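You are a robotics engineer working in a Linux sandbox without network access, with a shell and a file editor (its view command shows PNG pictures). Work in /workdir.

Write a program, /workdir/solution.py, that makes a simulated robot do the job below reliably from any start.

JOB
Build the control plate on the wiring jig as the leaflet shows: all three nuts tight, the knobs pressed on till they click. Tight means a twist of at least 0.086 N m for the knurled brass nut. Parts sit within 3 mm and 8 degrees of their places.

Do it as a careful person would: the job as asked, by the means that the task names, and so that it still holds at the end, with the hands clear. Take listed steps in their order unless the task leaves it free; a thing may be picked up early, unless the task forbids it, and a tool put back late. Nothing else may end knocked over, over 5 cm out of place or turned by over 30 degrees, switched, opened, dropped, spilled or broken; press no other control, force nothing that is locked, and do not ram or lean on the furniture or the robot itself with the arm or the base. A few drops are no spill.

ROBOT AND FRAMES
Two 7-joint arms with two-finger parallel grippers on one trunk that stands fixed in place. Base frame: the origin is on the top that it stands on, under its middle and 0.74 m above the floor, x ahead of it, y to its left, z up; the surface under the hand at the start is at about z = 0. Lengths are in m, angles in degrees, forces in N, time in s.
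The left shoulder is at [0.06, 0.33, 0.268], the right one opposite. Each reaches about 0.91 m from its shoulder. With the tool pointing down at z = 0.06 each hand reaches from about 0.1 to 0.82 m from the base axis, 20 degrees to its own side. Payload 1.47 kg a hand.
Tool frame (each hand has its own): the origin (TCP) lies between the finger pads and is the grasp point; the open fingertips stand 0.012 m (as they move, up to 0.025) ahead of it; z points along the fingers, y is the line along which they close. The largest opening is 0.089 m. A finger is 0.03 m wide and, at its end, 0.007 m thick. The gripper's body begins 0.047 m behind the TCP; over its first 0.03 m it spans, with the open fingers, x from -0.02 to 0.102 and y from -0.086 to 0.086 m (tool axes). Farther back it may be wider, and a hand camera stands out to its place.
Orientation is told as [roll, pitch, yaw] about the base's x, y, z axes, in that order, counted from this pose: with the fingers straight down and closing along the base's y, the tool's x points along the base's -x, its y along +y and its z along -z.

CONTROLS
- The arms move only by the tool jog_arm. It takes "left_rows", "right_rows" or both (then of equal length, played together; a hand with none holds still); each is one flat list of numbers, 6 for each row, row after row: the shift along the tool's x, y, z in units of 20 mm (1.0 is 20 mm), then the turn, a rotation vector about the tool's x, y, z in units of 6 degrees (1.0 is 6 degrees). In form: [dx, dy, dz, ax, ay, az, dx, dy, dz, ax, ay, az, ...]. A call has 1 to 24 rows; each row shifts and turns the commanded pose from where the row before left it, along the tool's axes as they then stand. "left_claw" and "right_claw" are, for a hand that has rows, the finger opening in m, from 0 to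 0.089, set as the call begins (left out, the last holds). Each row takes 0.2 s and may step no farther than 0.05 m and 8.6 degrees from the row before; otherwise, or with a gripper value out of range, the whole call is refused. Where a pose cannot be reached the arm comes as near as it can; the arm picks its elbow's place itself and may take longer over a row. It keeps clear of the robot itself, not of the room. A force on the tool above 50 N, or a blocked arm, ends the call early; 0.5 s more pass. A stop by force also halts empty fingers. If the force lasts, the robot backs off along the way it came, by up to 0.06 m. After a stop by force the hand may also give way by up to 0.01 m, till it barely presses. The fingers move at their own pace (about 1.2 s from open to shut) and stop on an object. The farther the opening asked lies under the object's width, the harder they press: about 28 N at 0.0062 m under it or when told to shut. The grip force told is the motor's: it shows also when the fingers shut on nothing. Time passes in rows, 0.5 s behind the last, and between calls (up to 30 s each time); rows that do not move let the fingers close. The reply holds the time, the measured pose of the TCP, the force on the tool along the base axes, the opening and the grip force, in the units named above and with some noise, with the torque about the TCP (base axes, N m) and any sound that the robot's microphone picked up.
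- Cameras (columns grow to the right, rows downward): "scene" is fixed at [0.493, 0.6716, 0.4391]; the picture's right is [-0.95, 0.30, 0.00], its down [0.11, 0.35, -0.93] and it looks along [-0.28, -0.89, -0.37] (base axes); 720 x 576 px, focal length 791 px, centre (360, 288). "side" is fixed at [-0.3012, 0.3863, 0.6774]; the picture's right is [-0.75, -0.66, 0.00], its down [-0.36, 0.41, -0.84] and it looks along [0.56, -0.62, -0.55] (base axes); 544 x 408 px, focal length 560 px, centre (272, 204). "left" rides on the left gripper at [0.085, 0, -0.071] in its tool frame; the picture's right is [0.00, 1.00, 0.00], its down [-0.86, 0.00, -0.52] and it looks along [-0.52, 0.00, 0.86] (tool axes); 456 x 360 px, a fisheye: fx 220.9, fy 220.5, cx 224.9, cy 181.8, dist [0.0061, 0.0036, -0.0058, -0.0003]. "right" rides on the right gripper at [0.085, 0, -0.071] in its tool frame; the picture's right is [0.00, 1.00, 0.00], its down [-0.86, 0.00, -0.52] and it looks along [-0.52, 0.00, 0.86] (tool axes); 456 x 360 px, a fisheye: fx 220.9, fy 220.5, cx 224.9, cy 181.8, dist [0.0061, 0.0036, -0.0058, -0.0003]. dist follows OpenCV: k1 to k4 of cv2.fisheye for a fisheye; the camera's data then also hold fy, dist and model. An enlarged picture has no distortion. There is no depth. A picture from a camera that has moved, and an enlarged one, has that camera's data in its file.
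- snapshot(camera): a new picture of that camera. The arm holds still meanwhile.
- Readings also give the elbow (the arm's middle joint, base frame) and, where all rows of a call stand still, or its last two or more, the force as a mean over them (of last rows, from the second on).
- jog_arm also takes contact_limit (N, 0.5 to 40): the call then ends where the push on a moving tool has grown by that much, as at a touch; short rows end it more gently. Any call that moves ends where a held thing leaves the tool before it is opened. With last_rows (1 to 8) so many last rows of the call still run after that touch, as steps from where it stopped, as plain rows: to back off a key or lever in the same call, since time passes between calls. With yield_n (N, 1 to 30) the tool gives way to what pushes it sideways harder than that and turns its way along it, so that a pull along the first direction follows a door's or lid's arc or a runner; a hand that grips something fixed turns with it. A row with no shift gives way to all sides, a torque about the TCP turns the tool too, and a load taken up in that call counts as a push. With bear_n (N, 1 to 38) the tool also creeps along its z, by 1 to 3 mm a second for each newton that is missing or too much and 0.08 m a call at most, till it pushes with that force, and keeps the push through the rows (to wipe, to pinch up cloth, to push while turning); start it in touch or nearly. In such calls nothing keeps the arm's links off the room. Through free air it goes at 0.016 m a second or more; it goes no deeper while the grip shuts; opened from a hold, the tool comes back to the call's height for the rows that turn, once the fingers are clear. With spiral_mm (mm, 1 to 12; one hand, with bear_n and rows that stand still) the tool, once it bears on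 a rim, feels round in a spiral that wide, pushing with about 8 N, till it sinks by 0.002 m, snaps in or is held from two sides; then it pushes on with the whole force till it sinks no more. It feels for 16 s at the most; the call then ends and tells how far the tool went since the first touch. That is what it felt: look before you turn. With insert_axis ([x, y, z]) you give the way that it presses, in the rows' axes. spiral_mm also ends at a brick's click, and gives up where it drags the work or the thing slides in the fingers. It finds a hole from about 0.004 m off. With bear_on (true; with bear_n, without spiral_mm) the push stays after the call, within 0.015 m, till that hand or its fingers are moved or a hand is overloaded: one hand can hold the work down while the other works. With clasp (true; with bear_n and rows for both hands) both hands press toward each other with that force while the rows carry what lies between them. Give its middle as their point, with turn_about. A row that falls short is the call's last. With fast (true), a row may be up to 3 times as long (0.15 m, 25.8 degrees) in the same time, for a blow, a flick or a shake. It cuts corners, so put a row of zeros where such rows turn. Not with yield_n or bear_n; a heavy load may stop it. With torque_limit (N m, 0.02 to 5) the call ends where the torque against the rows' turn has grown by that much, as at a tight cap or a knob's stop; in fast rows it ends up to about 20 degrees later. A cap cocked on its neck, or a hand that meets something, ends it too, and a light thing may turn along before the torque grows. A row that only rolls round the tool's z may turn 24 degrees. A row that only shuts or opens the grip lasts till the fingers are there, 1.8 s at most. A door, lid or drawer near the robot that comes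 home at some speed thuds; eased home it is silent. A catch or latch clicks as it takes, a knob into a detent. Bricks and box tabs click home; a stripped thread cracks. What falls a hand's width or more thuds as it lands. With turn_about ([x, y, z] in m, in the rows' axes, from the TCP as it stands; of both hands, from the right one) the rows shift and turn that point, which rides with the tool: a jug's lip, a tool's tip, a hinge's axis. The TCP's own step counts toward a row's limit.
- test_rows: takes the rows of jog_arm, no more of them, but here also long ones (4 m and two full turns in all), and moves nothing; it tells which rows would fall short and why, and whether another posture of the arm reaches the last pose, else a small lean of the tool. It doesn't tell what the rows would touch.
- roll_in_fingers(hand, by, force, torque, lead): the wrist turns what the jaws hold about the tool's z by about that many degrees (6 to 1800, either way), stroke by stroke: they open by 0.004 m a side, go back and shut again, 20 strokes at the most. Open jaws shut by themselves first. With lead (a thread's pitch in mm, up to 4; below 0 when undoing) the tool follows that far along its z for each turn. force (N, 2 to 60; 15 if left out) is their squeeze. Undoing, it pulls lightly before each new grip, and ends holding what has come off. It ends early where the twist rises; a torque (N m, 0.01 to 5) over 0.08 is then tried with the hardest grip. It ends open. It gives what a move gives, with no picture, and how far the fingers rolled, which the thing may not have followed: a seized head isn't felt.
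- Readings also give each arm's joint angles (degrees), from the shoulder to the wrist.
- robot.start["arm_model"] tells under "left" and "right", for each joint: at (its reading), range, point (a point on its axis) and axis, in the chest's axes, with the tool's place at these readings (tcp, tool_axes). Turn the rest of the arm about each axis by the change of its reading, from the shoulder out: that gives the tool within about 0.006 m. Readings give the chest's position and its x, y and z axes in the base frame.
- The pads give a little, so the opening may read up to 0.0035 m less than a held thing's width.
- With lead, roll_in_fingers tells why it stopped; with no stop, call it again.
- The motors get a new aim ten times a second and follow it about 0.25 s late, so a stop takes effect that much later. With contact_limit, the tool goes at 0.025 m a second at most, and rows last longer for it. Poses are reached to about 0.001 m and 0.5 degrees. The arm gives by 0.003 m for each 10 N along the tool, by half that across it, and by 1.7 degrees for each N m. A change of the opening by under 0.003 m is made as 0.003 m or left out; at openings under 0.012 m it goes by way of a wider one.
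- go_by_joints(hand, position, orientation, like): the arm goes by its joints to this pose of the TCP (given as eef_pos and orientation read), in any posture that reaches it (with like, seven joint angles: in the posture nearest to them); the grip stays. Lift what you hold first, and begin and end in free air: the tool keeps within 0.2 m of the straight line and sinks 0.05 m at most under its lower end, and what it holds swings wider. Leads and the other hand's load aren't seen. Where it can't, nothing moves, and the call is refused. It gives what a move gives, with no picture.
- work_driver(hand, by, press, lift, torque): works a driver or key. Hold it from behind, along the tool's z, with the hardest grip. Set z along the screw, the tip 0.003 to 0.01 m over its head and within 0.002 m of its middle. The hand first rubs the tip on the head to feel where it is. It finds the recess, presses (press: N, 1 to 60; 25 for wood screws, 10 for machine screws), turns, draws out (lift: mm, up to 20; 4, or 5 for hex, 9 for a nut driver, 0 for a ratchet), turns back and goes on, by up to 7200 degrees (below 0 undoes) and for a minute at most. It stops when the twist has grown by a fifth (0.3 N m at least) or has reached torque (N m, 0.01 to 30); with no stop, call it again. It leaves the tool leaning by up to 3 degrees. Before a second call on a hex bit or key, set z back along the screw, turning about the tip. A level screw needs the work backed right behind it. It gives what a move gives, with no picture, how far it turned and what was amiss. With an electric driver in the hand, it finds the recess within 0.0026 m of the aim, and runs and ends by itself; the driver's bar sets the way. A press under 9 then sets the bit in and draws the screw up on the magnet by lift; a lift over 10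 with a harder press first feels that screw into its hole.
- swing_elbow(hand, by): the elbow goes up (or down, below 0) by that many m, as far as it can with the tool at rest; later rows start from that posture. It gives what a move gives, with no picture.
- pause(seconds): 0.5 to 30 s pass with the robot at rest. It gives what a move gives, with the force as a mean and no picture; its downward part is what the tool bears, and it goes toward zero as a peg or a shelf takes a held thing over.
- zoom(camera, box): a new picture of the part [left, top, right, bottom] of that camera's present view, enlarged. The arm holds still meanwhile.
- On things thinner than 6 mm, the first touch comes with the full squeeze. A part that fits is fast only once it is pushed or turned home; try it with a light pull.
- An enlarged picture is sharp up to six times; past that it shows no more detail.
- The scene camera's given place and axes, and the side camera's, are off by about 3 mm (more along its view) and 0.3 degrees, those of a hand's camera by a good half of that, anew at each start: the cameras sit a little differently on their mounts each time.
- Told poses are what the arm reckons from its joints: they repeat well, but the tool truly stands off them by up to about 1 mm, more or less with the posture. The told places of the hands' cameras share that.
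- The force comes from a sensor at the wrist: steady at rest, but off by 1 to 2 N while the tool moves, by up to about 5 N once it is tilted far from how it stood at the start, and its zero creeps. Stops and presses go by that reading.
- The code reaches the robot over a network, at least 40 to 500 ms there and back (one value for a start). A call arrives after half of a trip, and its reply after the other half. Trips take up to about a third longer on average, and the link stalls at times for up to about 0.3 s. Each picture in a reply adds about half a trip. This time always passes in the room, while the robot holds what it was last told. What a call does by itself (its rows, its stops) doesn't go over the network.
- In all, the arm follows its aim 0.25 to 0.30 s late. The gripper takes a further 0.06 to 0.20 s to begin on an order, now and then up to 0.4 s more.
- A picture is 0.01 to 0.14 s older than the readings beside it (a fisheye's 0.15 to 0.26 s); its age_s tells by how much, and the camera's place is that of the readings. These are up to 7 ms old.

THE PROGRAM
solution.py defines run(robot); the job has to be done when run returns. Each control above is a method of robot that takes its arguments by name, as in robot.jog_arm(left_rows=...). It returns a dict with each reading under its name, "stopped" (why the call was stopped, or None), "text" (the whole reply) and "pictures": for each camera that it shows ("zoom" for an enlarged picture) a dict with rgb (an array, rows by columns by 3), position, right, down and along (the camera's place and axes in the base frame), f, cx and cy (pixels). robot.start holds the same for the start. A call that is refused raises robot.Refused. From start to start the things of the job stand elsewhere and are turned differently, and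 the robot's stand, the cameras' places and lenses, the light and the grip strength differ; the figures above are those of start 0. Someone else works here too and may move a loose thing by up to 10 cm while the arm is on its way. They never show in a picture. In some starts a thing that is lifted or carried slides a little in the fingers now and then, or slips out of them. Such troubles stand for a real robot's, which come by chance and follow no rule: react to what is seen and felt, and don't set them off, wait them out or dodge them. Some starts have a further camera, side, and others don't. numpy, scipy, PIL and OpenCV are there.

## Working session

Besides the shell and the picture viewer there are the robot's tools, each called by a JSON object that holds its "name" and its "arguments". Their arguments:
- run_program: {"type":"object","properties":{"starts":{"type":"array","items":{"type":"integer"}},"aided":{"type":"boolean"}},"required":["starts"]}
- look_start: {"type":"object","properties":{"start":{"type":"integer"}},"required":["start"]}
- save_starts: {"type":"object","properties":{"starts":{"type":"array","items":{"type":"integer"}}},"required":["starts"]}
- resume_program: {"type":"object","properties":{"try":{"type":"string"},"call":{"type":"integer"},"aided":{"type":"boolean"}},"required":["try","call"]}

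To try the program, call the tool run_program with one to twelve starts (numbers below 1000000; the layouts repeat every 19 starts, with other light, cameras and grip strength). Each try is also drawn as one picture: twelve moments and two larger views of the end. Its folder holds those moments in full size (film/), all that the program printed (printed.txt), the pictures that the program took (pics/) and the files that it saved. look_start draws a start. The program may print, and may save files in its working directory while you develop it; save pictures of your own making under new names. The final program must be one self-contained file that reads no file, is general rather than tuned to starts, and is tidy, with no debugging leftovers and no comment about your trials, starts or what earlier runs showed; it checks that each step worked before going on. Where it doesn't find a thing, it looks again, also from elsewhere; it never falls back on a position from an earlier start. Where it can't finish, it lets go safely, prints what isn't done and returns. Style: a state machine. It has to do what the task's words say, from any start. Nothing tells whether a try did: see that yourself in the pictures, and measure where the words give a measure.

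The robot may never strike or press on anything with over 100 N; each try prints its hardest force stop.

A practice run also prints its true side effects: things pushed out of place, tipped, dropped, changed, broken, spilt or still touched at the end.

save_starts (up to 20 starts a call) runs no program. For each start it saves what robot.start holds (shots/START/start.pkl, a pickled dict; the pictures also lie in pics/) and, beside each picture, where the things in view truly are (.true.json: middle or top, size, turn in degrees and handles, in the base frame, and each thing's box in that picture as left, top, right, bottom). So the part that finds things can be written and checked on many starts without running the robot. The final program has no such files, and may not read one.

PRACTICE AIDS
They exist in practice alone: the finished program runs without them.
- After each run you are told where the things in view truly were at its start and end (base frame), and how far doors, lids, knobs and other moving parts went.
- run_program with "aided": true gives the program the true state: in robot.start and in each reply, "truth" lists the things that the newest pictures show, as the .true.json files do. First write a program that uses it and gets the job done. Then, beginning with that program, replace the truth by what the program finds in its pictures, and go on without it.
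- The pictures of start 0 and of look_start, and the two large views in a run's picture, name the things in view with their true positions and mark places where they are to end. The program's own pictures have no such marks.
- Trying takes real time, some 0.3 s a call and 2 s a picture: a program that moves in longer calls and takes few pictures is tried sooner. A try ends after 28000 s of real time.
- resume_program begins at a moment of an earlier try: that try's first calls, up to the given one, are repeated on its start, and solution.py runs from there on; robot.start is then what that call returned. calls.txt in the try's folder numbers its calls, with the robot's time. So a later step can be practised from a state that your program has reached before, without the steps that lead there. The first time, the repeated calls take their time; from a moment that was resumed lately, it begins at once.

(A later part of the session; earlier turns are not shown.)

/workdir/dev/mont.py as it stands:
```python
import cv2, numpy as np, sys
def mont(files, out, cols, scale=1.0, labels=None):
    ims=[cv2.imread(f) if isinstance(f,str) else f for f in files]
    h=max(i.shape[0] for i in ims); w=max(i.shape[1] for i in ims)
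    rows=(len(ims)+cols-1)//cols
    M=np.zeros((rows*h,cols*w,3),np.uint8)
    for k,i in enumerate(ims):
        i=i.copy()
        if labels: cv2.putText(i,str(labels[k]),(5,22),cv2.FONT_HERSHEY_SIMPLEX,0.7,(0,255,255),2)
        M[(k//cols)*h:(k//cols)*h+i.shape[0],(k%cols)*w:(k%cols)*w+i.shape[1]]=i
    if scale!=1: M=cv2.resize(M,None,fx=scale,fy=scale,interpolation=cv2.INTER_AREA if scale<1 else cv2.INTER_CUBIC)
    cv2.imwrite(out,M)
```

View /workdir/view/m1.png

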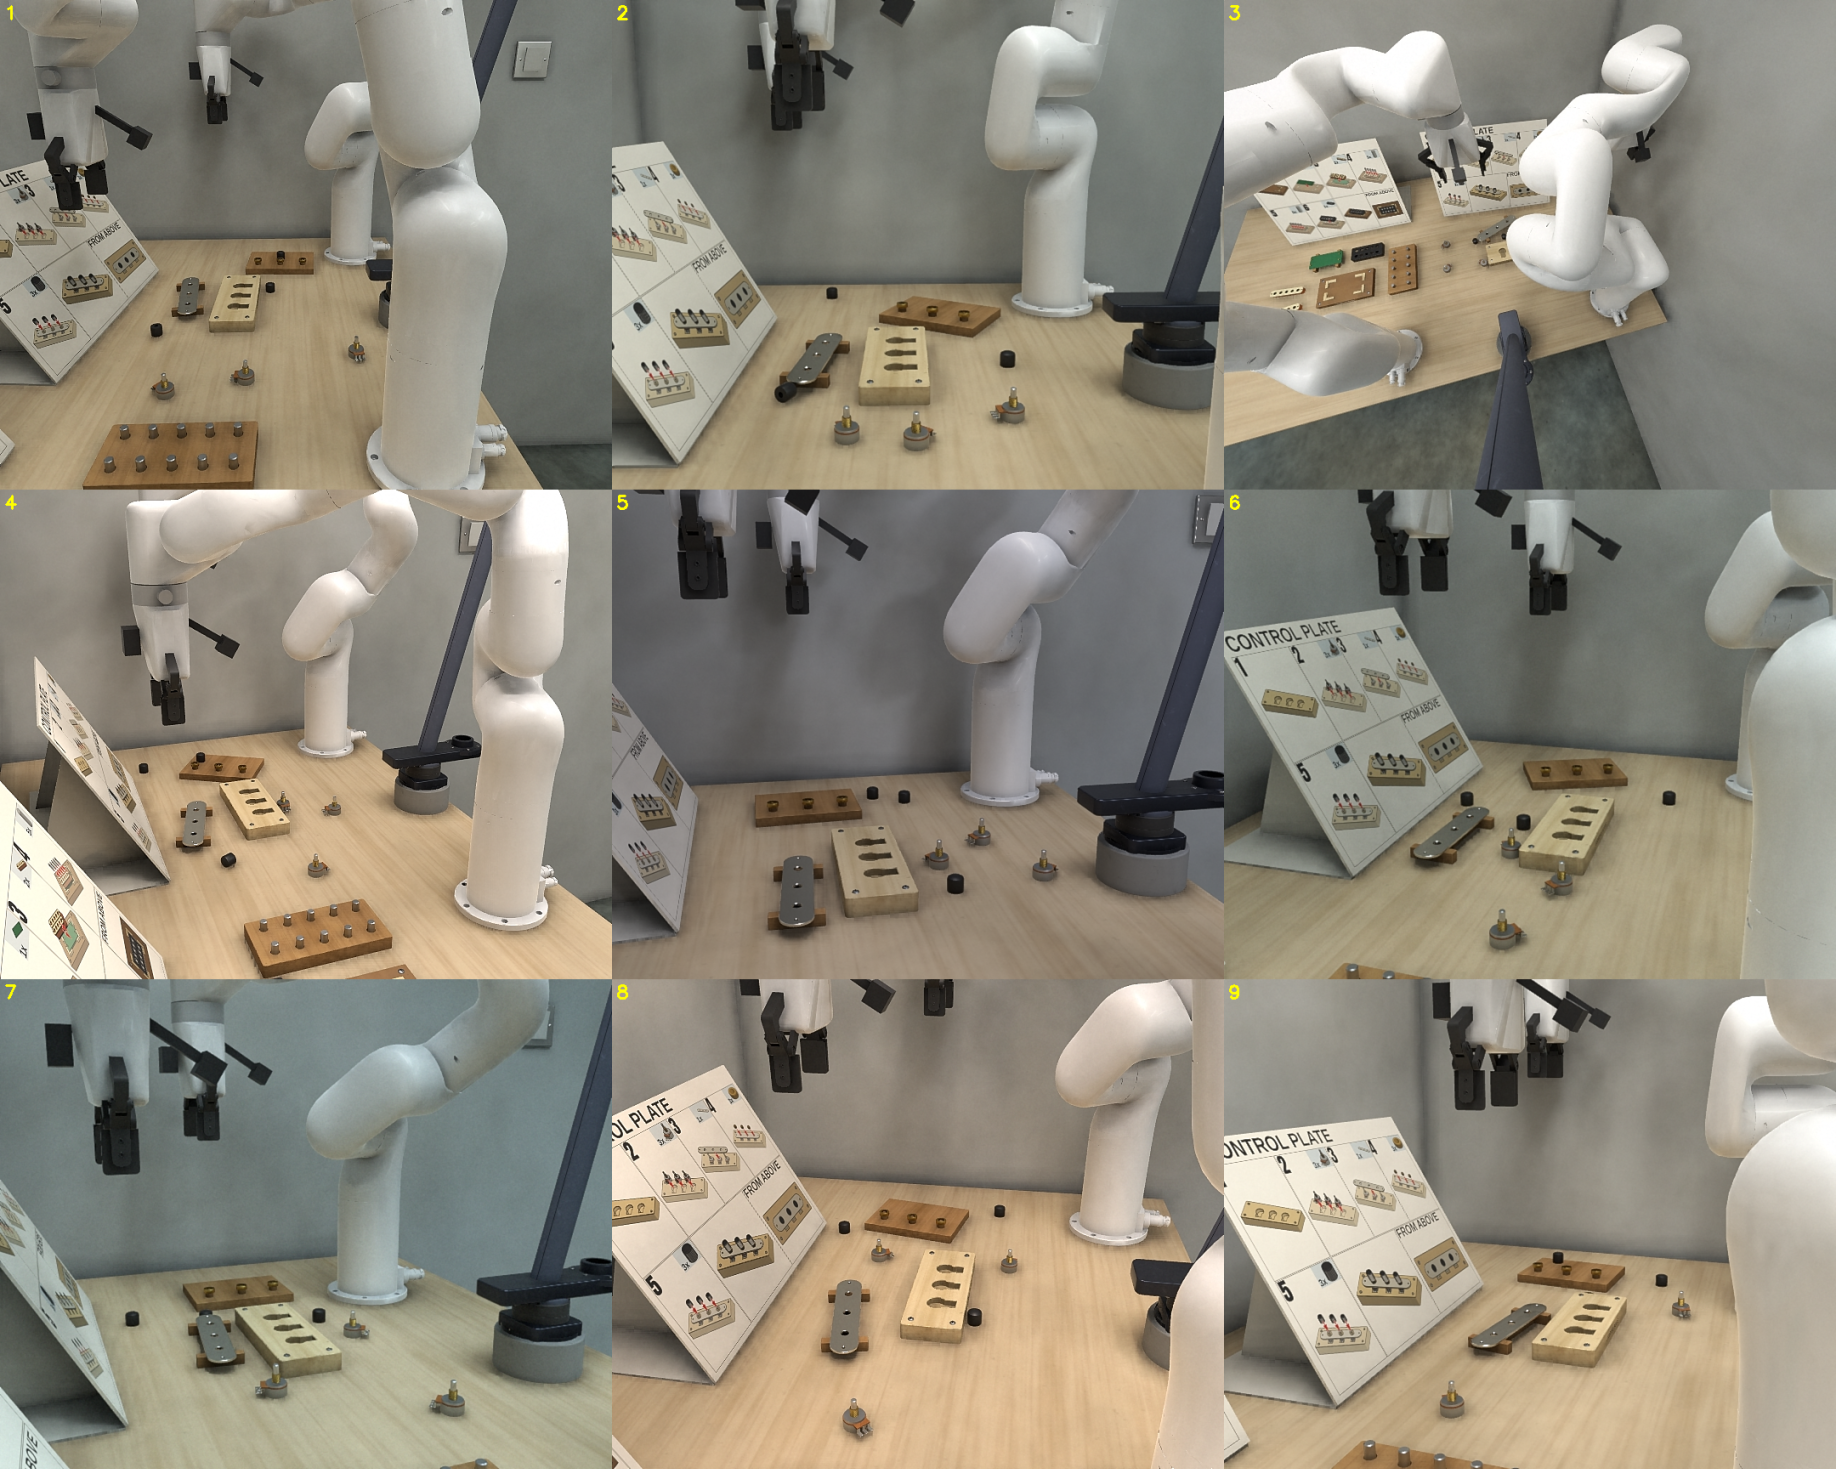

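View /workdir/view/m2.png

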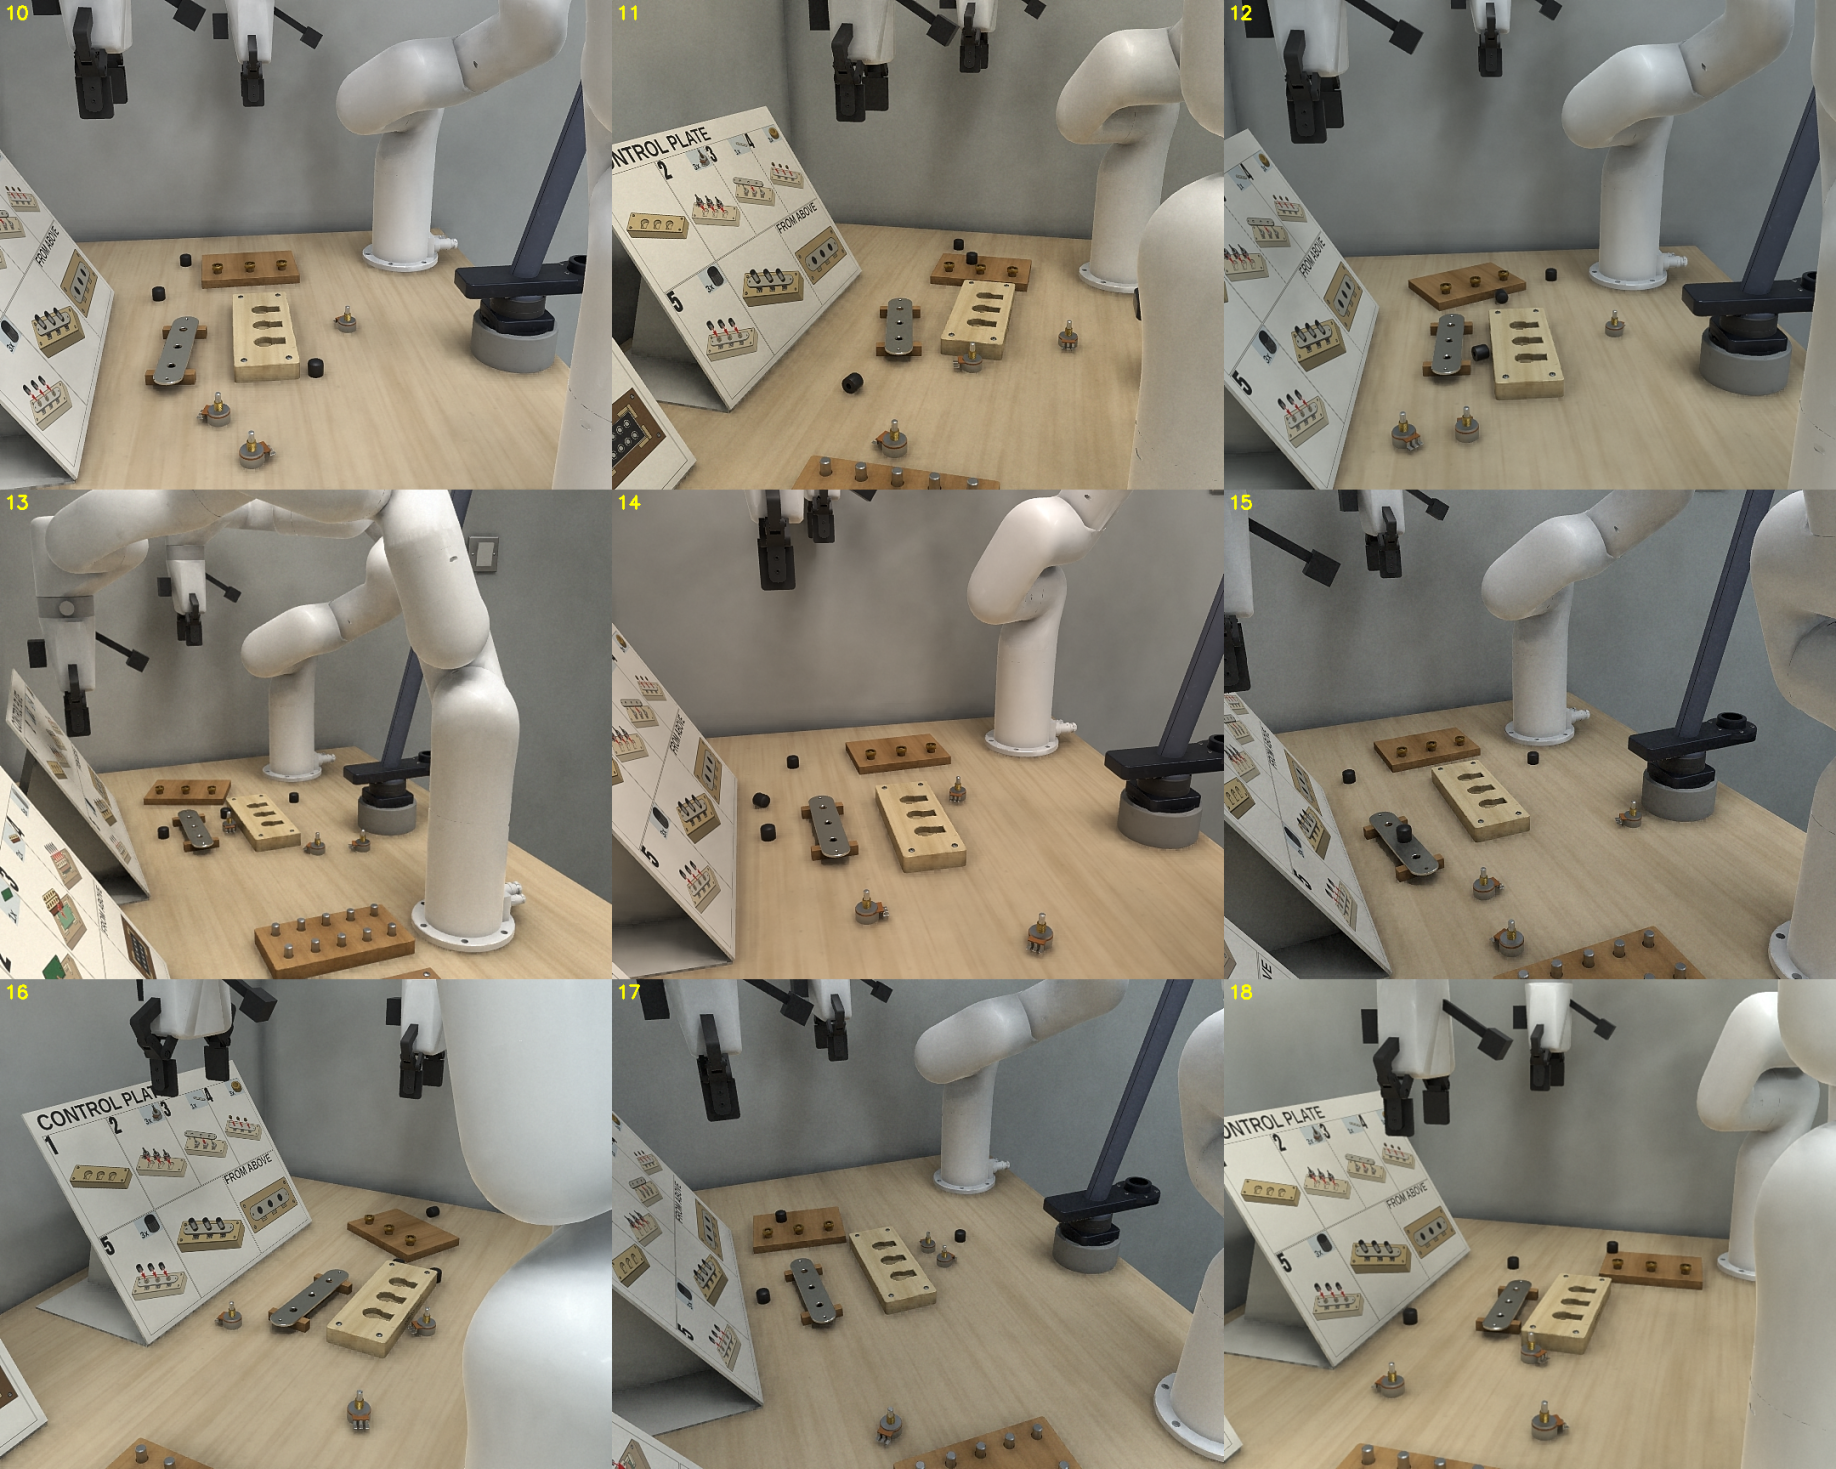

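```bash
cd /workdir; cat > dev/tab.py <<'E'
import json,glob,pickle,sys
def truth(s):
    T={}
    for f in glob.glob(f'/workdir/shots/{s}/pics/*.true.json'):
        for t in json.load(open(f))['things']:
            T[(t['name'],tuple(t['centre']))]=t
    return [T[k] for k in sorted(T)]
if __name__=='__main__':
  for s in map(int,sys.argv[1:]):
    T=truth(s)
    print('==',s)
    for n in ['black dome knob','control pot','control plate','knob board','control plate leaflet']:
        print('   ',n[:22].ljust(22),' | '.join(f"{t['centre']} y{t['yaw']:.0f} t{t['tilt']}" for t in T if t['name']==n))
    o=set(t['name'] for t in T)-{'black dome knob','control pot','control plate','knob board','control plate leaflet','knurled brass nut','plate rest','pole piece'}
    if o: print('    other',o)
E
python3 dev/tab.py $(seq 0 18)
```

```text
== 0
    black dome knob        [0.18, -0.089, 0.009] y29 t0 | [0.416, -0.124, 0.009] y-134 t0 | [0.46, -0.348, 0.009] y-23 t0
    control pot            [0.162, -0.144, 0.017] y150 t0 | [0.362, 0.151, 0.017] y81 t0 | [0.438, 0.035, 0.017] y178 t0
    control plate          [0.387, -0.115, 0.015] y-85 t0
    knob board             [0.23, -0.277, 0.013] y-89 t0
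    control plate leaflet  [0.603, -0.174, 0.133] y-88 t0
== 1
    black dome knob        [0.227, -0.285, 0.023] y-147 t0 | [0.246, -0.135, 0.009] y102 t0 | [0.428, 0.036, 0.009] y29 t180
    control pot            [0.104, 0.114, 0.017] y-168 t0 | [0.274, 0.169, 0.017] y87 t0 | [0.378, 0.194, 0.017] y52 t0
    control plate          [0.4, -0.093, 0.015] y-82 t0
    knob board             [0.226, -0.278, 0.013] y-93 t0
    control plate leaflet  [0.61, -0.045, 0.133] y-94 t0
== 2
    black dome knob        [0.168, -0.081, 0.009] y-66 t0 | [0.415, -0.391, 0.009] y142 t0 | [0.422, 0.011, 0.009] y149 t90
    control pot            [0.189, 0.064, 0.017] y96 t0 | [0.28, 0.113, 0.017] y-38 t0 | [0.351, 0.098, 0.017] y17 t0
    control plate          [0.401, -0.08, 0.015] y-97 t0
    knob board             [0.24, -0.267, 0.013] y-118 t0
    control plate leaflet  [0.583, -0.059, 0.133] y-91 t0
== 3
    black dome knob        [0.183, -0.271, 0.009] y71 t0 | [0.37, -0.042, 0.009] y-160 t0 | [0.376, 0.064, 0.009] y150 t0
    control pot            [0.285, 0.051, 0.017] y150 t0 | [0.294, 0.17, 0.017] y45 t0 | [0.386, 0.171, 0.017] y-154 t0
    control plate          [0.41, -0.025, 0.015] y-67 t0
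    knob board             [0.347, -0.311, 0.013] y-88 t0
    control plate leaflet  [0.596, -0.051, 0.133] y-95 t0
== 4
    black dome knob        [0.348, -0.315, 0.023] y-63 t0 | [0.392, 0.097, 0.009] y-61 t90 | [0.465, -0.33, 0.009] y-113 t0
    control pot            [0.172, -0.018, 0.017] y83 t0 | [0.248, -0.062, 0.017] y180 t0 | [0.268, 0.165, 0.017] y-82 t0
    control plate          [0.416, -0.038, 0.015] y-104 t0
    knob board             [0.31, -0.277, 0.013] y-120 t0
    control plate leaflet  [0.584, -0.088, 0.133] y-89 t0
== 5
    black dome knob        [0.218, -0.325, 0.009] y-79 t0 | [0.218, -0.009, 0.009] y-177 t0 | [0.264, -0.354, 0.009] y-102 t0
    control pot            [0.106, -0.025, 0.017] y-54 t0 | [0.154, -0.137, 0.017] y107 t0 | [0.224, -0.08, 0.017] y34 t0
    control plate          [0.389, -0.02, 0.015] y-92 t0
    knob board             [0.369, -0.31, 0.013] y-87 t0
    control plate leaflet  [0.614, -0.169, 0.133] y-86 t0
== 6
    black dome knob        [0.199, -0.231, 0.009] y141 t0 | [0.372, -0.083, 0.009] y-41 t0 | [0.476, -0.144, 0.009] y-98 t0
    control pot            [0.285, 0.074, 0.017] y142 t0 | [0.305, 0.18, 0.017] y-45 t0 | [0.364, -0.004, 0.017] y34 t0
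    control plate          [0.441, -0.017, 0.015] y-94 t0
    knob board             [0.359, -0.309, 0.013] y-65 t0
    control plate leaflet  [0.606, -0.095, 0.133] y-89 t0
== 7
    black dome knob        [0.18, -0.236, 0.009] y-1 t0 | [0.329, -0.285, 0.009] y-100 t0 | [0.426, -0.313, 0.009] y-71 t0
    control pot            [0.155, -0.166, 0.017] y-120 t0 | [0.16, 0.06, 0.017] y48 t0 | [0.314, -0.038, 0.017] y76 t0
    control plate          [0.339, -0.189, 0.015] y-96 t0
    knob board             [0.258, -0.388, 0.013] y-90 t0
    control plate leaflet  [0.566, -0.22, 0.133] y-89 t0
== 8
    black dome knob        [0.241, -0.357, 0.009] y-157 t0 | [0.255, -0.02, 0.009] y41 t0 | [0.491, -0.249, 0.009] y-27 t0
    control pot            [0.216, -0.17, 0.017] y-13 t0 | [0.356, 0.189, 0.017] y-131 t0 | [0.409, -0.169, 0.017] y-66 t0
    control plate          [0.416, 0.009, 0.015] y-77 t0
    knob board             [0.376, -0.301, 0.013] y-100 t0
    control plate leaflet  [0.623, -0.058, 0.133] y-90 t0
== 9
    black dome knob        [0.238, -0.41, 0.009] y-159 t0 | [0.326, -0.282, 0.009] y-163 t0 | [0.419, -0.441, 0.023] y4 t0
    control pot            [0.038, -0.108, 0.017] y-110 t0 | [0.192, -0.279, 0.017] y-154 t0 | [0.379, 0.071, 0.017] y33 t0
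    control plate          [0.392, -0.138, 0.015] y-98 t0
    knob board             [0.384, -0.404, 0.013] y-94 t0
    control plate leaflet  [0.591, -0.099, 0.133] y-88 t0
== 10
    black dome knob        [0.248, 0.021, 0.009] y-107 t0 | [0.418, -0.345, 0.009] y-120 t0 | [0.45, -0.214, 0.009] y-84 t0
    control pot            [0.194, -0.091, 0.017] y27 t0 | [0.323, 0.169, 0.017] y-66 t0 | [0.365, 0.1, 0.017] y73 t0
    control plate          [0.41, -0.035, 0.015] y-95 t0
    knob board             [0.315, -0.299, 0.013] y-89 t0
    control plate leaflet  [0.598, -0.019, 0.133] y-86 t0
== 11
    black dome knob        [0.295, -0.315, 0.023] y70 t0 | [0.334, -0.422, 0.009] y34 t0 | [0.372, 0.082, 0.009] y163 t90
    control pot            [0.139, -0.075, 0.017] y-179 t0 | [0.255, 0.007, 0.017] y103 t0 | [0.304, 0.178, 0.017] y70 t0
    control plate          [0.355, -0.063, 0.015] y-77 t0
    knob board             [0.275, -0.299, 0.013] y-90 t0
    control plate leaflet  [0.571, -0.058, 0.133] y-92 t0
== 12
    black dome knob        [0.186, -0.331, 0.009] y-110 t0 | [0.271, -0.245, 0.009] y-172 t90 | [0.306, -0.069, 0.009] y-67 t90
    control pot            [0.125, -0.127, 0.017] y-35 t0 | [0.325, 0.09, 0.017] y7 t0 | [0.383, 0.102, 0.017] y-142 t0
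    control plate          [0.346, -0.091, 0.015] y-92 t0
    knob board             [0.322, -0.304, 0.013] y-62 t0
    control plate leaflet  [0.542, -0.022, 0.133] y-89 t0
== 13
    black dome knob        [0.113, -0.164, 0.009] y-136 t0 | [0.253, -0.131, 0.009] y122 t0 | [0.37, -0.082, 0.009] y-3 t0
    control pot            [0.086, 0.077, 0.017] y72 t0 | [0.156, 0.061, 0.017] y49 t0 | [0.262, -0.067, 0.017] y171 t0
    control plate          [0.32, -0.07, 0.015] y-90 t0
    knob board             [0.293, -0.271, 0.013] y-111 t0
    control plate leaflet  [0.521, -0.08, 0.133] y-88 t0
== 14
    black dome knob        [0.45, -0.315, 0.009] y112 t0 | [0.493, -0.089, 0.009] y3 t0 | [0.499, -0.182, 0.009] y41 t90
    control pot            [0.229, -0.143, 0.017] y153 t0 | [0.241, 0.186, 0.017] y141 t0 | [0.392, 0.105, 0.017] y-90 t0
    control plate          [0.418, -0.083, 0.015] y-88 t0
    knob board             [0.281, -0.319, 0.013] y-86 t0
    control plate leaflet  [0.628, -0.061, 0.133] y-89 t0
== 15
    black dome knob        [0.124, -0.217, 0.009] y147 t0 | [0.378, -0.039, 0.026] y160 t0 | [0.407, -0.269, 0.009] y-127 t0
    control pot            [0.092, 0.018, 0.017] y70 t0 | [0.316, 0.084, 0.017] y-82 t0 | [0.33, 0.175, 0.017] y27 t0
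    control plate          [0.381, -0.039, 0.015] y-82 t0
    knob board             [0.269, -0.331, 0.013] y-86 t0
    control plate leaflet  [0.541, -0.038, 0.133] y-89 t0
== 16
    black dome knob        [0.274, -0.181, 0.009] y86 t0 | [0.33, -0.184, 0.009] y-59 t0 | [0.35, -0.405, 0.009] y-28 t90
    control pot            [0.247, -0.045, 0.017] y133 t0 | [0.25, 0.14, 0.017] y-149 t0 | [0.468, 0.052, 0.017] y97 t0
    control plate          [0.397, -0.038, 0.015] y-94 t0
    knob board             [0.367, -0.298, 0.013] y-118 t0
    control plate leaflet  [0.619, -0.07, 0.133] y-90 t0
== 17
    black dome knob        [0.164, -0.119, 0.009] y29 t0 | [0.437, -0.269, 0.023] y-95 t0 | [0.496, -0.064, 0.009] y-135 t0
    control pot            [0.213, -0.063, 0.017] y-68 t0 | [0.226, -0.114, 0.017] y-1 t0 | [0.403, 0.226, 0.017] y134 t0
    control plate          [0.429, -0.049, 0.015] y-88 t0
    knob board             [0.413, -0.242, 0.013] y-97 t0
    control plate leaflet  [0.619, -0.07, 0.133] y-90 t0
== 18
    black dome knob        [0.288, -0.308, 0.023] y55 t0 | [0.432, -0.23, 0.009] y-106 t0 | [0.498, 0.002, 0.009] y111 t0
    control pot            [0.267, 0.19, 0.017] y-52 t0 | [0.318, 0.058, 0.017] y-112 t0 | [0.445, 0.164, 0.017] y84 t0
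    control plate          [0.385, -0.06, 0.015] y-86 t0
    knob board             [0.22, -0.264, 0.013] y-87 t0
    control plate leaflet  [0.619, -0.07, 0.133] y-90 t0
```

```bash
cd /workdir; cat > solution.py <<'E'
import numpy as np, time
def run(robot):
    print([a for a in dir(robot) if not a.startswith('_')])
    print(robot.start.get('truth'))
    r=robot.zoom(camera='side',box=[0,50,240,260]); print(r['text']); print({k:v for k,v in r['pictures']['zoom'].items() if k!='rgb'}, r['pictures']['zoom']['rgb'].shape)
    r=robot.zoom(camera='left',box=[0,130,290,345]);print({k:v for k,v in r['pictures']['zoom'].items() if k!='rgb'}, r['pictures']['zoom']['rgb'].shape)
    r=robot.jog_arm(left_rows=[1,0,0,0,0,0]*4); print(r['text']); print(r.keys(), r['pictures'].keys())
    r=robot.zoom(camera='left',box=[0,130,300,360])
    r=robot.zoom(camera='scene',box=[260,320,400,460])
    r=robot.zoom(camera='scene',box=[280,470,380,570])
    r=robot.zoom(camera='scene',box=[270,270,410,350])
    r=robot.zoom(camera='scene',box=[190,330,300,430])
    r=robot.zoom(camera='scene',box=[180,420,250,490])
    r=robot.snapshot(camera='left'); print(r['text'])
    r=robot.test_rows(left_rows=[0,0,5,0,0,0]); print(r)
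E
```

```text
(no output)
```

{"name": "run_program", "arguments": {"starts": [0], "aided": true}}

```text
start 0: the program ran to its end; ended at 4 s after 11 calls; force stops 0; side effects: none; picture: runs/002_start0/film.png
truly, at the start (base frame, m): control pot middle [0.162, -0.144, 0.017], turned 150.0 degrees; control pot middle [0.438, 0.035, 0.017], turned 178.0 degrees; control pot middle [0.362, 0.151, 0.017], turned 81.0 degrees; control plate middle [0.387, -0.115, 0.015], turned -85.0 degrees; knurled brass nut middle [0.18, -0.25, 0.024], turned 91.0 degrees; black dome knob middle [0.416, -0.124, 0.009], turned -134.0 degrees; knurled brass nut middle [0.229, -0.249, 0.024], turned 91.0 degrees; black dome knob middle [0.46, -0.348, 0.009], turned -23.0 degrees; knurled brass nut middle [0.279, -0.249, 0.024], turned 91.0 degrees; black dome knob middle [0.18, -0.089, 0.009], turned 29.0 degrees; control plate leaflet middle [0.603, -0.174, 0.133], turned -88.0 degrees; plate rest middle [0.387, -0.115, 0.007], turned -85.0 degrees; knob board middle [0.23, -0.277, 0.013], turned -89.0 degrees; pole piece middle [0.394, 0.296, 0.021], turned -90.0 degrees; pole piece middle [0.362, 0.296, 0.021], turned -90.0 degrees; pole piece middle [0.33, 0.296, 0.021], turned -90.0 degrees
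truly, at the end (base frame, m): control pot middle [0.162, -0.144, 0.017], turned 150.0 degrees; control pot middle [0.438, 0.035, 0.017], turned 178.0 degrees; control pot middle [0.362, 0.151, 0.017], turned 81.0 degrees; control plate middle [0.387, -0.115, 0.015], turned -85.0 degrees; knurled brass nut middle [0.18, -0.25, 0.024], turned 91.0 degrees; black dome knob middle [0.416, -0.124, 0.009], turned -134.0 degrees; knurled brass nut middle [0.229, -0.249, 0.024], turned 91.0 degrees; black dome knob middle [0.46, -0.348, 0.009], turned -23.0 degrees; knurled brass nut middle [0.279, -0.249, 0.024], turned 91.0 degrees; black dome knob middle [0.18, -0.089, 0.009], turned 29.0 degrees; plate rest middle [0.387, -0.115, 0.007], turned -85.0 degrees; knob board middle [0.23, -0.277, 0.013], turned -89.0 degrees; control plate leaflet middle [0.603, -0.174, 0.133], turned -88.0 degrees; pole piece middle [0.394, 0.296, 0.021], turned -90.0 degrees; pole piece middle [0.362, 0.296, 0.021], turned -90.0 degrees; pole piece middle [0.33, 0.296, 0.021], turned -90.0 degrees
z of", 'chest position', 'chest axes', 'truth', 'pictures']) dict_keys([])
taken
{'stopped': None, 'text': 'every row is in reach', 'every row is in reach': '', 'truth': [{'name': 'control pot', 'centre': [0.162, -0.144, 0.017], 'size': [0.024, 0.034, 0.034], 'yaw': 150.0, 'tilt': 0, 'foot_top_z': [0.0, 0.034]}, {'name': 'control pot', 'centre': [0.438, 0.035, 0.017], 'size': [0.024, 0.034, 0.034], 'yaw': 178.0, 'tilt': 0, 'foot_top_z': [0.0, 0.034]}, {'name': 'control pot', 'centre': [0.362, 0.151, 0.017], 'size': [0.024, 0.034, 0.034], 'yaw': 81.0, 'tilt': 0, 'foot_top_z': [0.0, 0.034]}, {'name': 'control plate', 'centre': [0.387, -0.115, 0.015], 'size': [0.166, 0.034, 0.002], 'yaw': -85.0, 'tilt':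 0, 'foot_top_z': [0.014, 0.017]}, {'name': 'knurled brass nut', 'centre': [0.18, -0.25, 0.024], 'size': [0.017, 0.016, 0.006], 'yaw': 91.0, 'tilt': 0, 'foot_top_z': [0.021, 0.027]}, {'name': 'black dome knob', 'centre': [0.416, -0.124, 0.009], 'size': [0.019, 0.018, 0.018], 'yaw': -134.0, 'tilt': 0, 'foot_top_z': [0.0, 0.018]}, {'name': 'knurled brass nut', 'centre': [0.229, -0.249, 0.024], 'size': [0.017, 0.016, 0.006], 'yaw': 91.0, 'tilt': 0, 'foot_top_z': [0.021, 0.027]}, {'name': 'black dome knob', 'centre': [0.46, -0.348, 0.009], 'size': [0.019, 0.018, 0.018], 'yaw': -23.0, 'tilt': 0, 'foot_top_z': [0.0, 0.018]}, {'name': 'knurled brass nut', 'centre': [0.279, -0.249, 0.024], 'size': [0.017, 0.016, 0.006], 'yaw': 91.0, 'tilt': 0, 'foot_top_z': [0.021, 0.027]}, {'name': 'black dome knob', 'centre': [0.18, -0.089, 0.009], 'size': [0.019, 0.018, 0.018], 'yaw': 29.0, 'tilt': 0, 'foot_top_z': [0.0, 0.018]}, {'name': 'plate rest', 'centre': [0.387, -0.115, 0.007], 'size': [0.122, 0.056, 0.014], 'yaw': -85.0, 'tilt': 0, 'foot_top_z': [0.0, 0.014]}, {'name': 'knob board', 'centre': [0.23, -0.277, 0.013], 'size': [0.11, 0.15, 0.025], 'yaw': -89.0, 'tilt': 0, 'foot_top_z': [0.0, 0.025]}, {'name': 'control plate leaflet', 'centre': [0.603, -0.174, 0.133], 'size': [0.42, 0.193, 0.265], 'yaw': -88.0, 'tilt': 0, 'foot_top_z': [0.0, 0.265]}, {'name': 'pole piece', 'centre': [0.394, 0.296, 0.021], 'size': [0.01, 0.01, 0.02], 'yaw': -90.0, 'tilt': 0, 'foot_top_z': [0.011, 0.031]}, {'name': 'pole piece', 'centre': [0.362, 0.296, 0.021], 'size': [0.01, 0.01, 0.02], 'yaw': -90.0, 'tilt': 0, 'foot_top_z': [0.011, 0.031]}, {'name': 'pole piece', 'centre': [0.33, 0.296, 0.021], 'size': [0.01, 0.01, 0.02], 'yaw': -90.0, 'tilt': 0, 'foot_top_z': [0.011, 0.031]}], 'pictures': {}}
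```

```bash
cd /workdir; ls runs/002_start0 runs/002_start0/*; cat runs/002_start0/calls.txt; cut -c1-900 runs/002_start0/printed.txt
```

```text
runs/002_start0/calls.txt
runs/002_start0/film.png
runs/002_start0/printed.txt
runs/002_start0/solution.py

runs/002_start0:
calls.txt
film
film.png
pics
printed.txt
solution.py

runs/002_start0/film:
00_0s.png
01_0s.png
02_0s.png
03_0s.png
04_0s.png
05_0s.png
06_4s.png
07_4s.png
08_4s.png
09_4s.png
10_4s.png
11_4s.png

runs/002_start0/pics:
000_left.json
000_left.png
000_right.json
000_right.png
000_scene.json
000_scene.png
000_side.json
000_side.png
001_zoom.json
001_zoom.png
002_zoom.json
002_zoom.png
004_zoom.json
004_zoom.png
005_zoom.json
005_zoom.png
006_zoom.json
006_zoom.png
007_zoom.json
007_zoom.png
008_zoom.json
008_zoom.png
009_zoom.json
009_zoom.png
010_left.json
010_left.png
1 0.1 s zoom
2 0.3 s zoom
3 1.9 s jog_arm
4 2.0 s zoom
5 2.2 s zoom
6 2.4 s zoom
7 2.6 s zoom
8 2.8 s zoom
9 3.0 s zoom
10 3.3 s snapshot
11 3.5 s test_rows
['Refused', 'start']
[{'name': 'control pot', 'centre': [0.162, -0.144, 0.017], 'size': [0.024, 0.034, 0.034], 'yaw': 150.0, 'tilt': 0, 'foot_top_z': [0.0, 0.034]}, {'name': 'control pot', 'centre': [0.438, 0.035, 0.017], 'size': [0.024, 0.034, 0.034], 'yaw': 178.0, 'tilt': 0, 'foot_top_z': [0.0, 0.034]}, {'name': 'control pot', 'centre': [0.362, 0.151, 0.017], 'size': [0.024, 0.034, 0.034], 'yaw': 81.0, 'tilt': 0, 'foot_top_z': [0.0, 0.034]}, {'name': 'control plate', 'centre': [0.387, -0.115, 0.015], 'size': [0.166, 0.034, 0.002], 'yaw': -85.0, 'tilt': 0, 'foot_top_z': [0.014, 0.017]}, {'name': 'knurled brass nut', 'centre': [0.18, -0.25, 0.024], 'size': [0.017, 0.016, 0.006], 'yaw': 91.0, 'tilt': 0, 'foot_top_z': [0.021, 0.027]}, {'name': 'black dome knob', 'centre': [0.416, -0.124,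 0.009], 'size': [0.019, 0.018, 0.018], 'yaw': -134.0, 'tilt': 0, 'foot_top_z': [0.0, 0.018]}, {'name': 'knurled brass nut', 
1.94 times; it has an f, cx and cy of its own
{'position': array([-0.3012,  0.3863,  0.6774]), 'right': array([-0.747 , -0.6648,  0.    ]), 'down': array([-0.365 ,  0.4101, -0.8358]), 'along': array([ 0.5557, -0.6244, -0.549 ]), 'f': 1088.9, 'cx': 528.5, 'cy': 299.2, 'age_s': 0.085} (408, 544, 3)
{'position': array([ 0.3774, -0.0312,  0.3514]), 'right': array([4.e-04, 1.e+00, 2.e-04]), 'down': array([ 8.554e-01, -5.000e-04,  5.180e-01]), 'along': array([ 0.518 , -0.    , -0.8554]), 'f': 180.3, 'cx': 386.5, 'cy': 69.2, 'age_s': 0.186} (456, 456, 3)
clock: 1.9
left_eef_pos: [0.381, -0.0315, 0.2816]
left_orientation: [0.0, -0.1, 0.0]
left_force: [-0.2, -0.5, -0.2]
left_ft_torque: [0.08, -0.04, -0.01]
left_width: 0.0889
left_finger_force: 0.0
left_joint angles: [36.3, 1.0, 12.2, 107.0, -0.3, 72.0, -131.3]
left_elbow: [0.0991, 0.2881, 0.56]
right_eef_pos: [0.3131, -0.3409, 0.3097]
right_orientation: [0.1, 0.0, 0.0]
right_force: [0.0, 0.0, 0.0]
right_ft_torque: [0.0, -0.01, 0.0]
right_width: 0.0889
right_finger_force: 0.0
right_joint angles: [-65.6, -63.0, 35.3, 137.8, 31.4, 98.8, 137.5]
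right_elbow: [-0.0121, -0.0981, 0.4391]
left joints allow a turn about the tool's z of: [40.0, -300.0]
chest position: [-0.0, -0.0, 0.268]
chest axes: [[1.0, 0.0, 0.0], [0.0, 1.0, 0.0], [0.0, 0.0, 1.0]]
dict_keys(['stopped', 'text', 'clock', 'left_eef_pos', 'left_orientation', 'left_force', 'left_ft_torque', 'left_width', 'left_finger_force', 'left_joint angles', 'left_elbow', 'right_eef_pos', 'right_orientation', 'right_force', 'right_ft_torque', 'right_width', 'right_finger_force', 'right_joint angles', 'right_elbow', "left joints allow a turn about the tool's z of", 'chest position', 'chest axes', 'truth', 'pictures']) dict_keys([])
taken
{'stopped': None, 'text': 'every row is in reach', 'every row is in reach': '', 'truth': [{'name': 'control pot', 'centre': [0.162, -0.144, 0.017], 'size': [0.024, 0.034, 0.034], 'yaw': 150.0, 'tilt': 0, 'foot_top_z': [0.0, 0.034]}, {'name': 'control pot', 'centre': [0.438, 0.035, 0.017], 'size': [0.024, 0.034, 0.034], 'yaw': 178.0, 'tilt': 0, 'foot_top_z': [0.0, 0.034]}, {'name': 'control pot', 'centre': [0.362, 0.151, 0.017], 'size': [0.024, 0.034, 0.034], 'yaw': 81.0, 'tilt': 0, 'foot_top_z': [0.0, 0.034]}, {'name': 'control plate', 'centre': [0.387, -0.115, 0.015], 'size': [0.166, 0.034, 0.002], 'yaw': -85.0, 'tilt': 0, 'foot_top_z': [0.014, 0.017]}, {'name': 'knurled brass nut', 'centre': [0.18, -0.25, 0.024], 'size': [0.017, 0.016, 0.006], 'yaw': 91.0, 'tilt': 0, 'foot_top_z': [0.021, 0.027]}, {'name': 'black dome knob', 'centre': [0.416, -0.124, 0.009], 'size': [0.019, 0.018, 0.01
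```

View /workdir/runs/002_start0/pics/001_zoom.png

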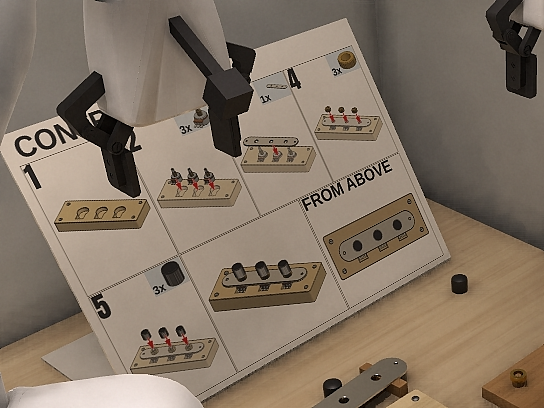

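```bash
cd /workdir/dev; python3 -c "
from mont import *
mont([f'../runs/002_start0/pics/00{i}_zoom.png' for i in (5,6,7,8,9,4)],'../view/m1.png',3,0.9)
"; cat ../runs/002_start0/pics/004_zoom.json
```

```text
{"position": [0.2966, -0.0314, 0.3518], "right": [0.0002, 1.0, -0.0005], "down": [0.8547, 0.0001, 0.5192], "along": [0.5192, -0.0005, -0.8547], "f": 174.9, "cx": 374.9, "cy": 80.7, "age_s": 0.182}
```

View /workdir/view/m1.png

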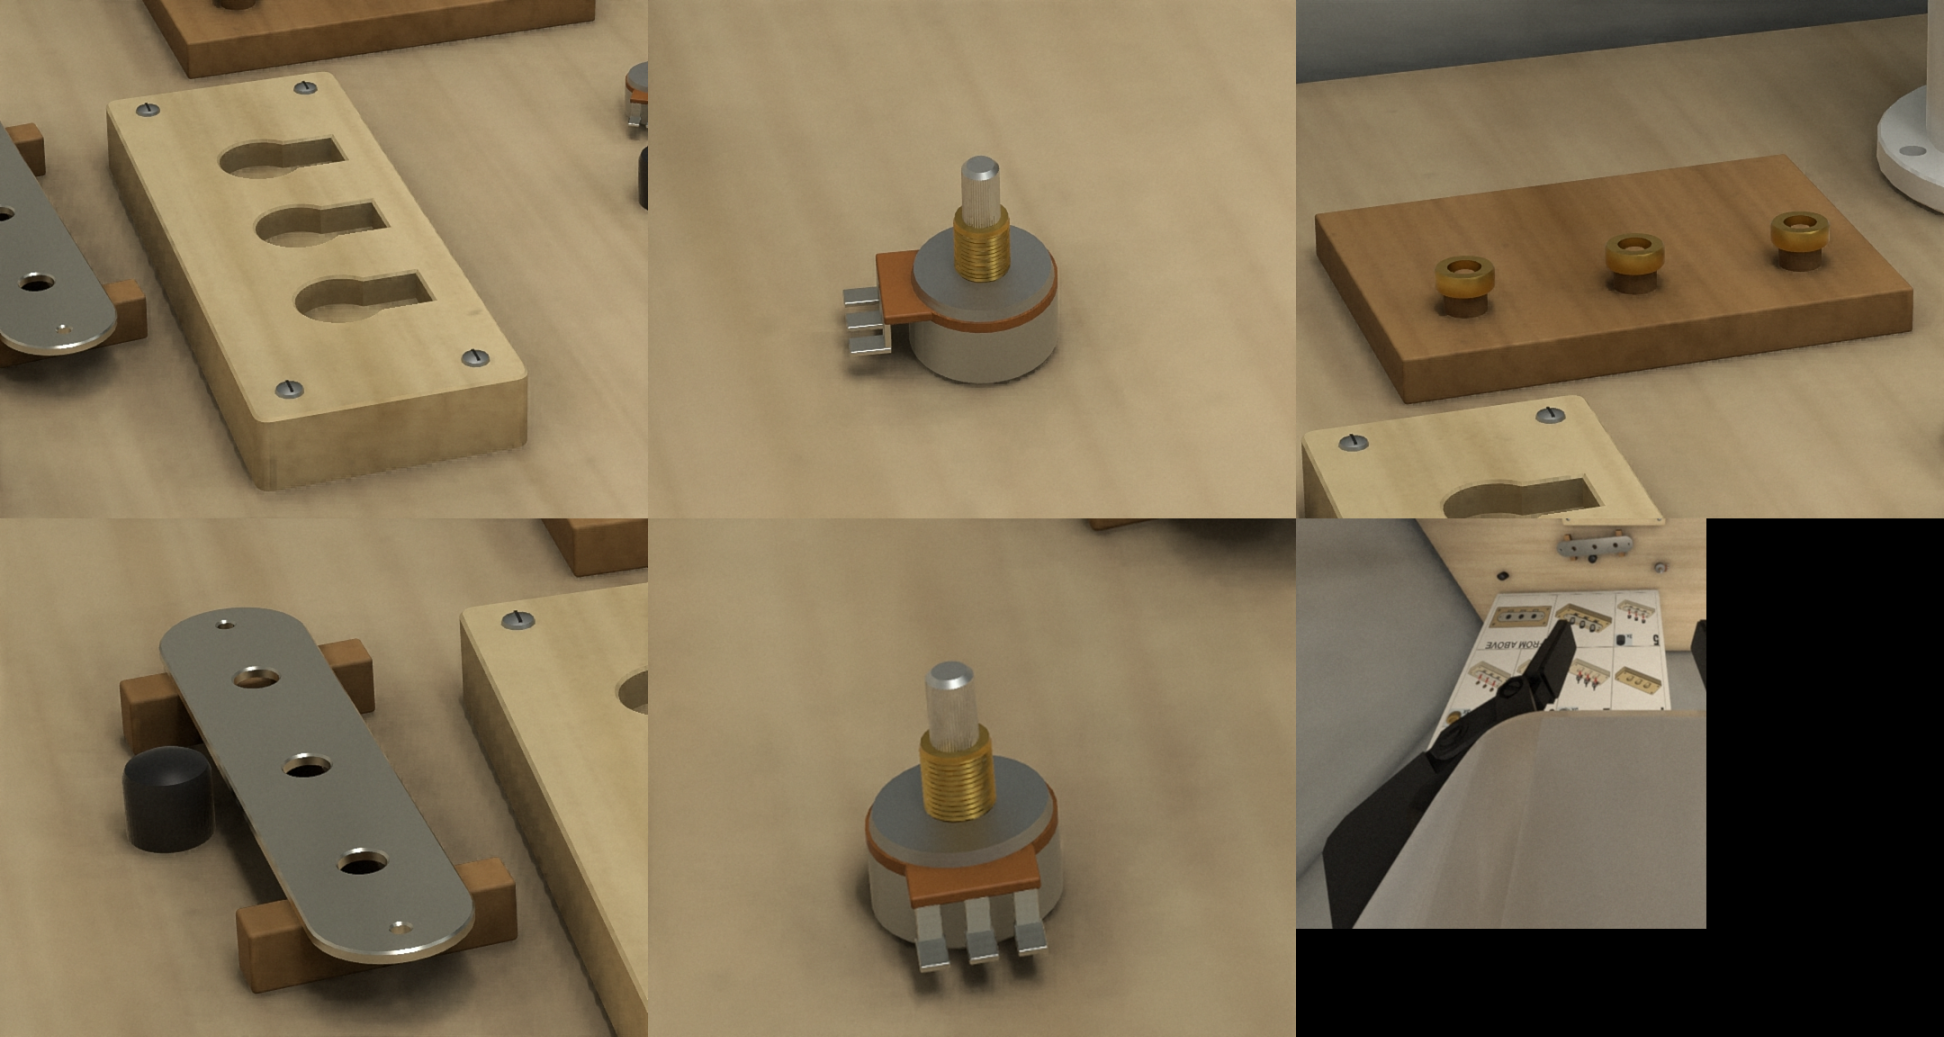

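```bash
cd /workdir; cat > solution.py <<'E'
import numpy as np, time
def run(robot):
    r=robot.jog_arm(left_rows=[0.3,1.5,-0.5,0,0,0]*10); print(r['text'])
    r=robot.zoom(camera='side',box=[0,50,240,260])
    for b in ([10,125,80,175],[65,110,135,165],[105,85,160,145],[135,70,200,130],[40,185,120,250],[95,165,170,215],[145,130,220,200]):
        r=robot.zoom(camera='side',box=b)
E
```

```text
(no output)
```

{"name": "run_program", "arguments": {"starts": [0]}}

```text
start 0: the program ran to its end; ended at 5 s after 9 calls; force stops 0; side effects: none; picture: runs/003_start0/film.png
truly, at the start (base frame, m): control pot middle [0.162, -0.144, 0.017], turned 150.0 degrees; control pot middle [0.438, 0.035, 0.017], turned 178.0 degrees; control pot middle [0.362, 0.151, 0.017], turned 81.0 degrees; control plate middle [0.387, -0.115, 0.015], turned -85.0 degrees; knurled brass nut middle [0.18, -0.25, 0.024], turned 91.0 degrees; black dome knob middle [0.416, -0.124, 0.009], turned -134.0 degrees; knurled brass nut middle [0.229, -0.249, 0.024], turned 91.0 degrees; black dome knob middle [0.46, -0.348, 0.009], turned -23.0 degrees; knurled brass nut middle [0.279, -0.249, 0.024], turned 91.0 degrees; black dome knob middle [0.18, -0.089, 0.009], turned 29.0 degrees; control plate leaflet middle [0.603, -0.174, 0.133], turned -88.0 degrees; plate rest middle [0.387, -0.115, 0.007], turned -85.0 degrees; knob board middle [0.23, -0.277, 0.013], turned -89.0 degrees; pole piece middle [0.394, 0.296, 0.021], turned -90.0 degrees; pole piece middle [0.362, 0.296, 0.021], turned -90.0 degrees; pole piece middle [0.33, 0.296, 0.021], turned -90.0 degrees
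truly, at the end (base frame, m): control pot middle [0.162, -0.144, 0.017], turned 150.0 degrees; control pot middle [0.438, 0.035, 0.017], turned 178.0 degrees; control pot middle [0.362, 0.151, 0.017], turned 81.0 degrees; control plate middle [0.387, -0.115, 0.015], turned -85.0 degrees; knurled brass nut middle [0.18, -0.25, 0.024], turned 91.0 degrees; black dome knob middle [0.416, -0.124, 0.009], turned -134.0 degrees; knurled brass nut middle [0.229, -0.249, 0.024], turned 91.0 degrees; black dome knob middle [0.46, -0.348, 0.009], turned -23.0 degrees; knurled brass nut middle [0.279, -0.249, 0.024], turned 91.0 degrees; black dome knob middle [0.18, -0.089, 0.009], turned 29.0 degrees; knob board middle [0.23, -0.277, 0.013], turned -89.0 degrees; pole piece middle [0.394, 0.296, 0.021], turned -90.0 degrees; pole piece middle [0.362, 0.296, 0.021], turned -90.0 degrees; pole piece middle [0.394, 0.344, 0.021], turned -90.0 degrees; pole piece middle [0.33, 0.296, 0.021], turned -90.0 degrees; pole piece middle [0.362, 0.344, 0.021], turned -90.0 degrees
clock: 3.4
left_eef_pos: [0.4016, 0.2681, 0.3815]
left_orientation: [0.0, 0.0, 0.0]
left_force: [-0.3, -0.3, 0.0]
left_ft_torque: [0.05, -0.04, -0.01]
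left_width: 0.0889
left_finger_force: 0.0
left_joint angles: [20.4, -24.6, -7.5, 115.2, -3.1, 89.1, -166.4]
left_elbow: [-0.0069, 0.3621, 0.556]
right_eef_pos: [0.3132, -0.3407, 0.3097]
right_orientation: [0.0, 0.0, 0.0]
right_force: [0.0, 0.1, 0.1]
right_ft_torque: [-0.01, -0.01, 0.0]
right_width: 0.0889
right_finger_force: 0.0
right_joint angles: [-65.6, -63.0, 35.3, 137.8, 31.4, 98.8, 137.5]
right_elbow: [-0.012, -0.097, 0.4389]
left joints allow a turn about the tool's z of: [10.0, -360.0]
chest position: [-0.0, -0.0, 0.268]
chest axes: [[1.0, 0.0, 0.0], [0.0, 1.0, 0.0], [0.0, 0.0, 1.0]]
```

```bash
cd /workdir/dev; python3 -c "
from mont import *
mont([f'../runs/003_start0/pics/00{i}_zoom.png' for i in (2,3,4,5,6,7,8,9)],'../view/m1.png',3,1.1)
"
```

```text
(no output)
```

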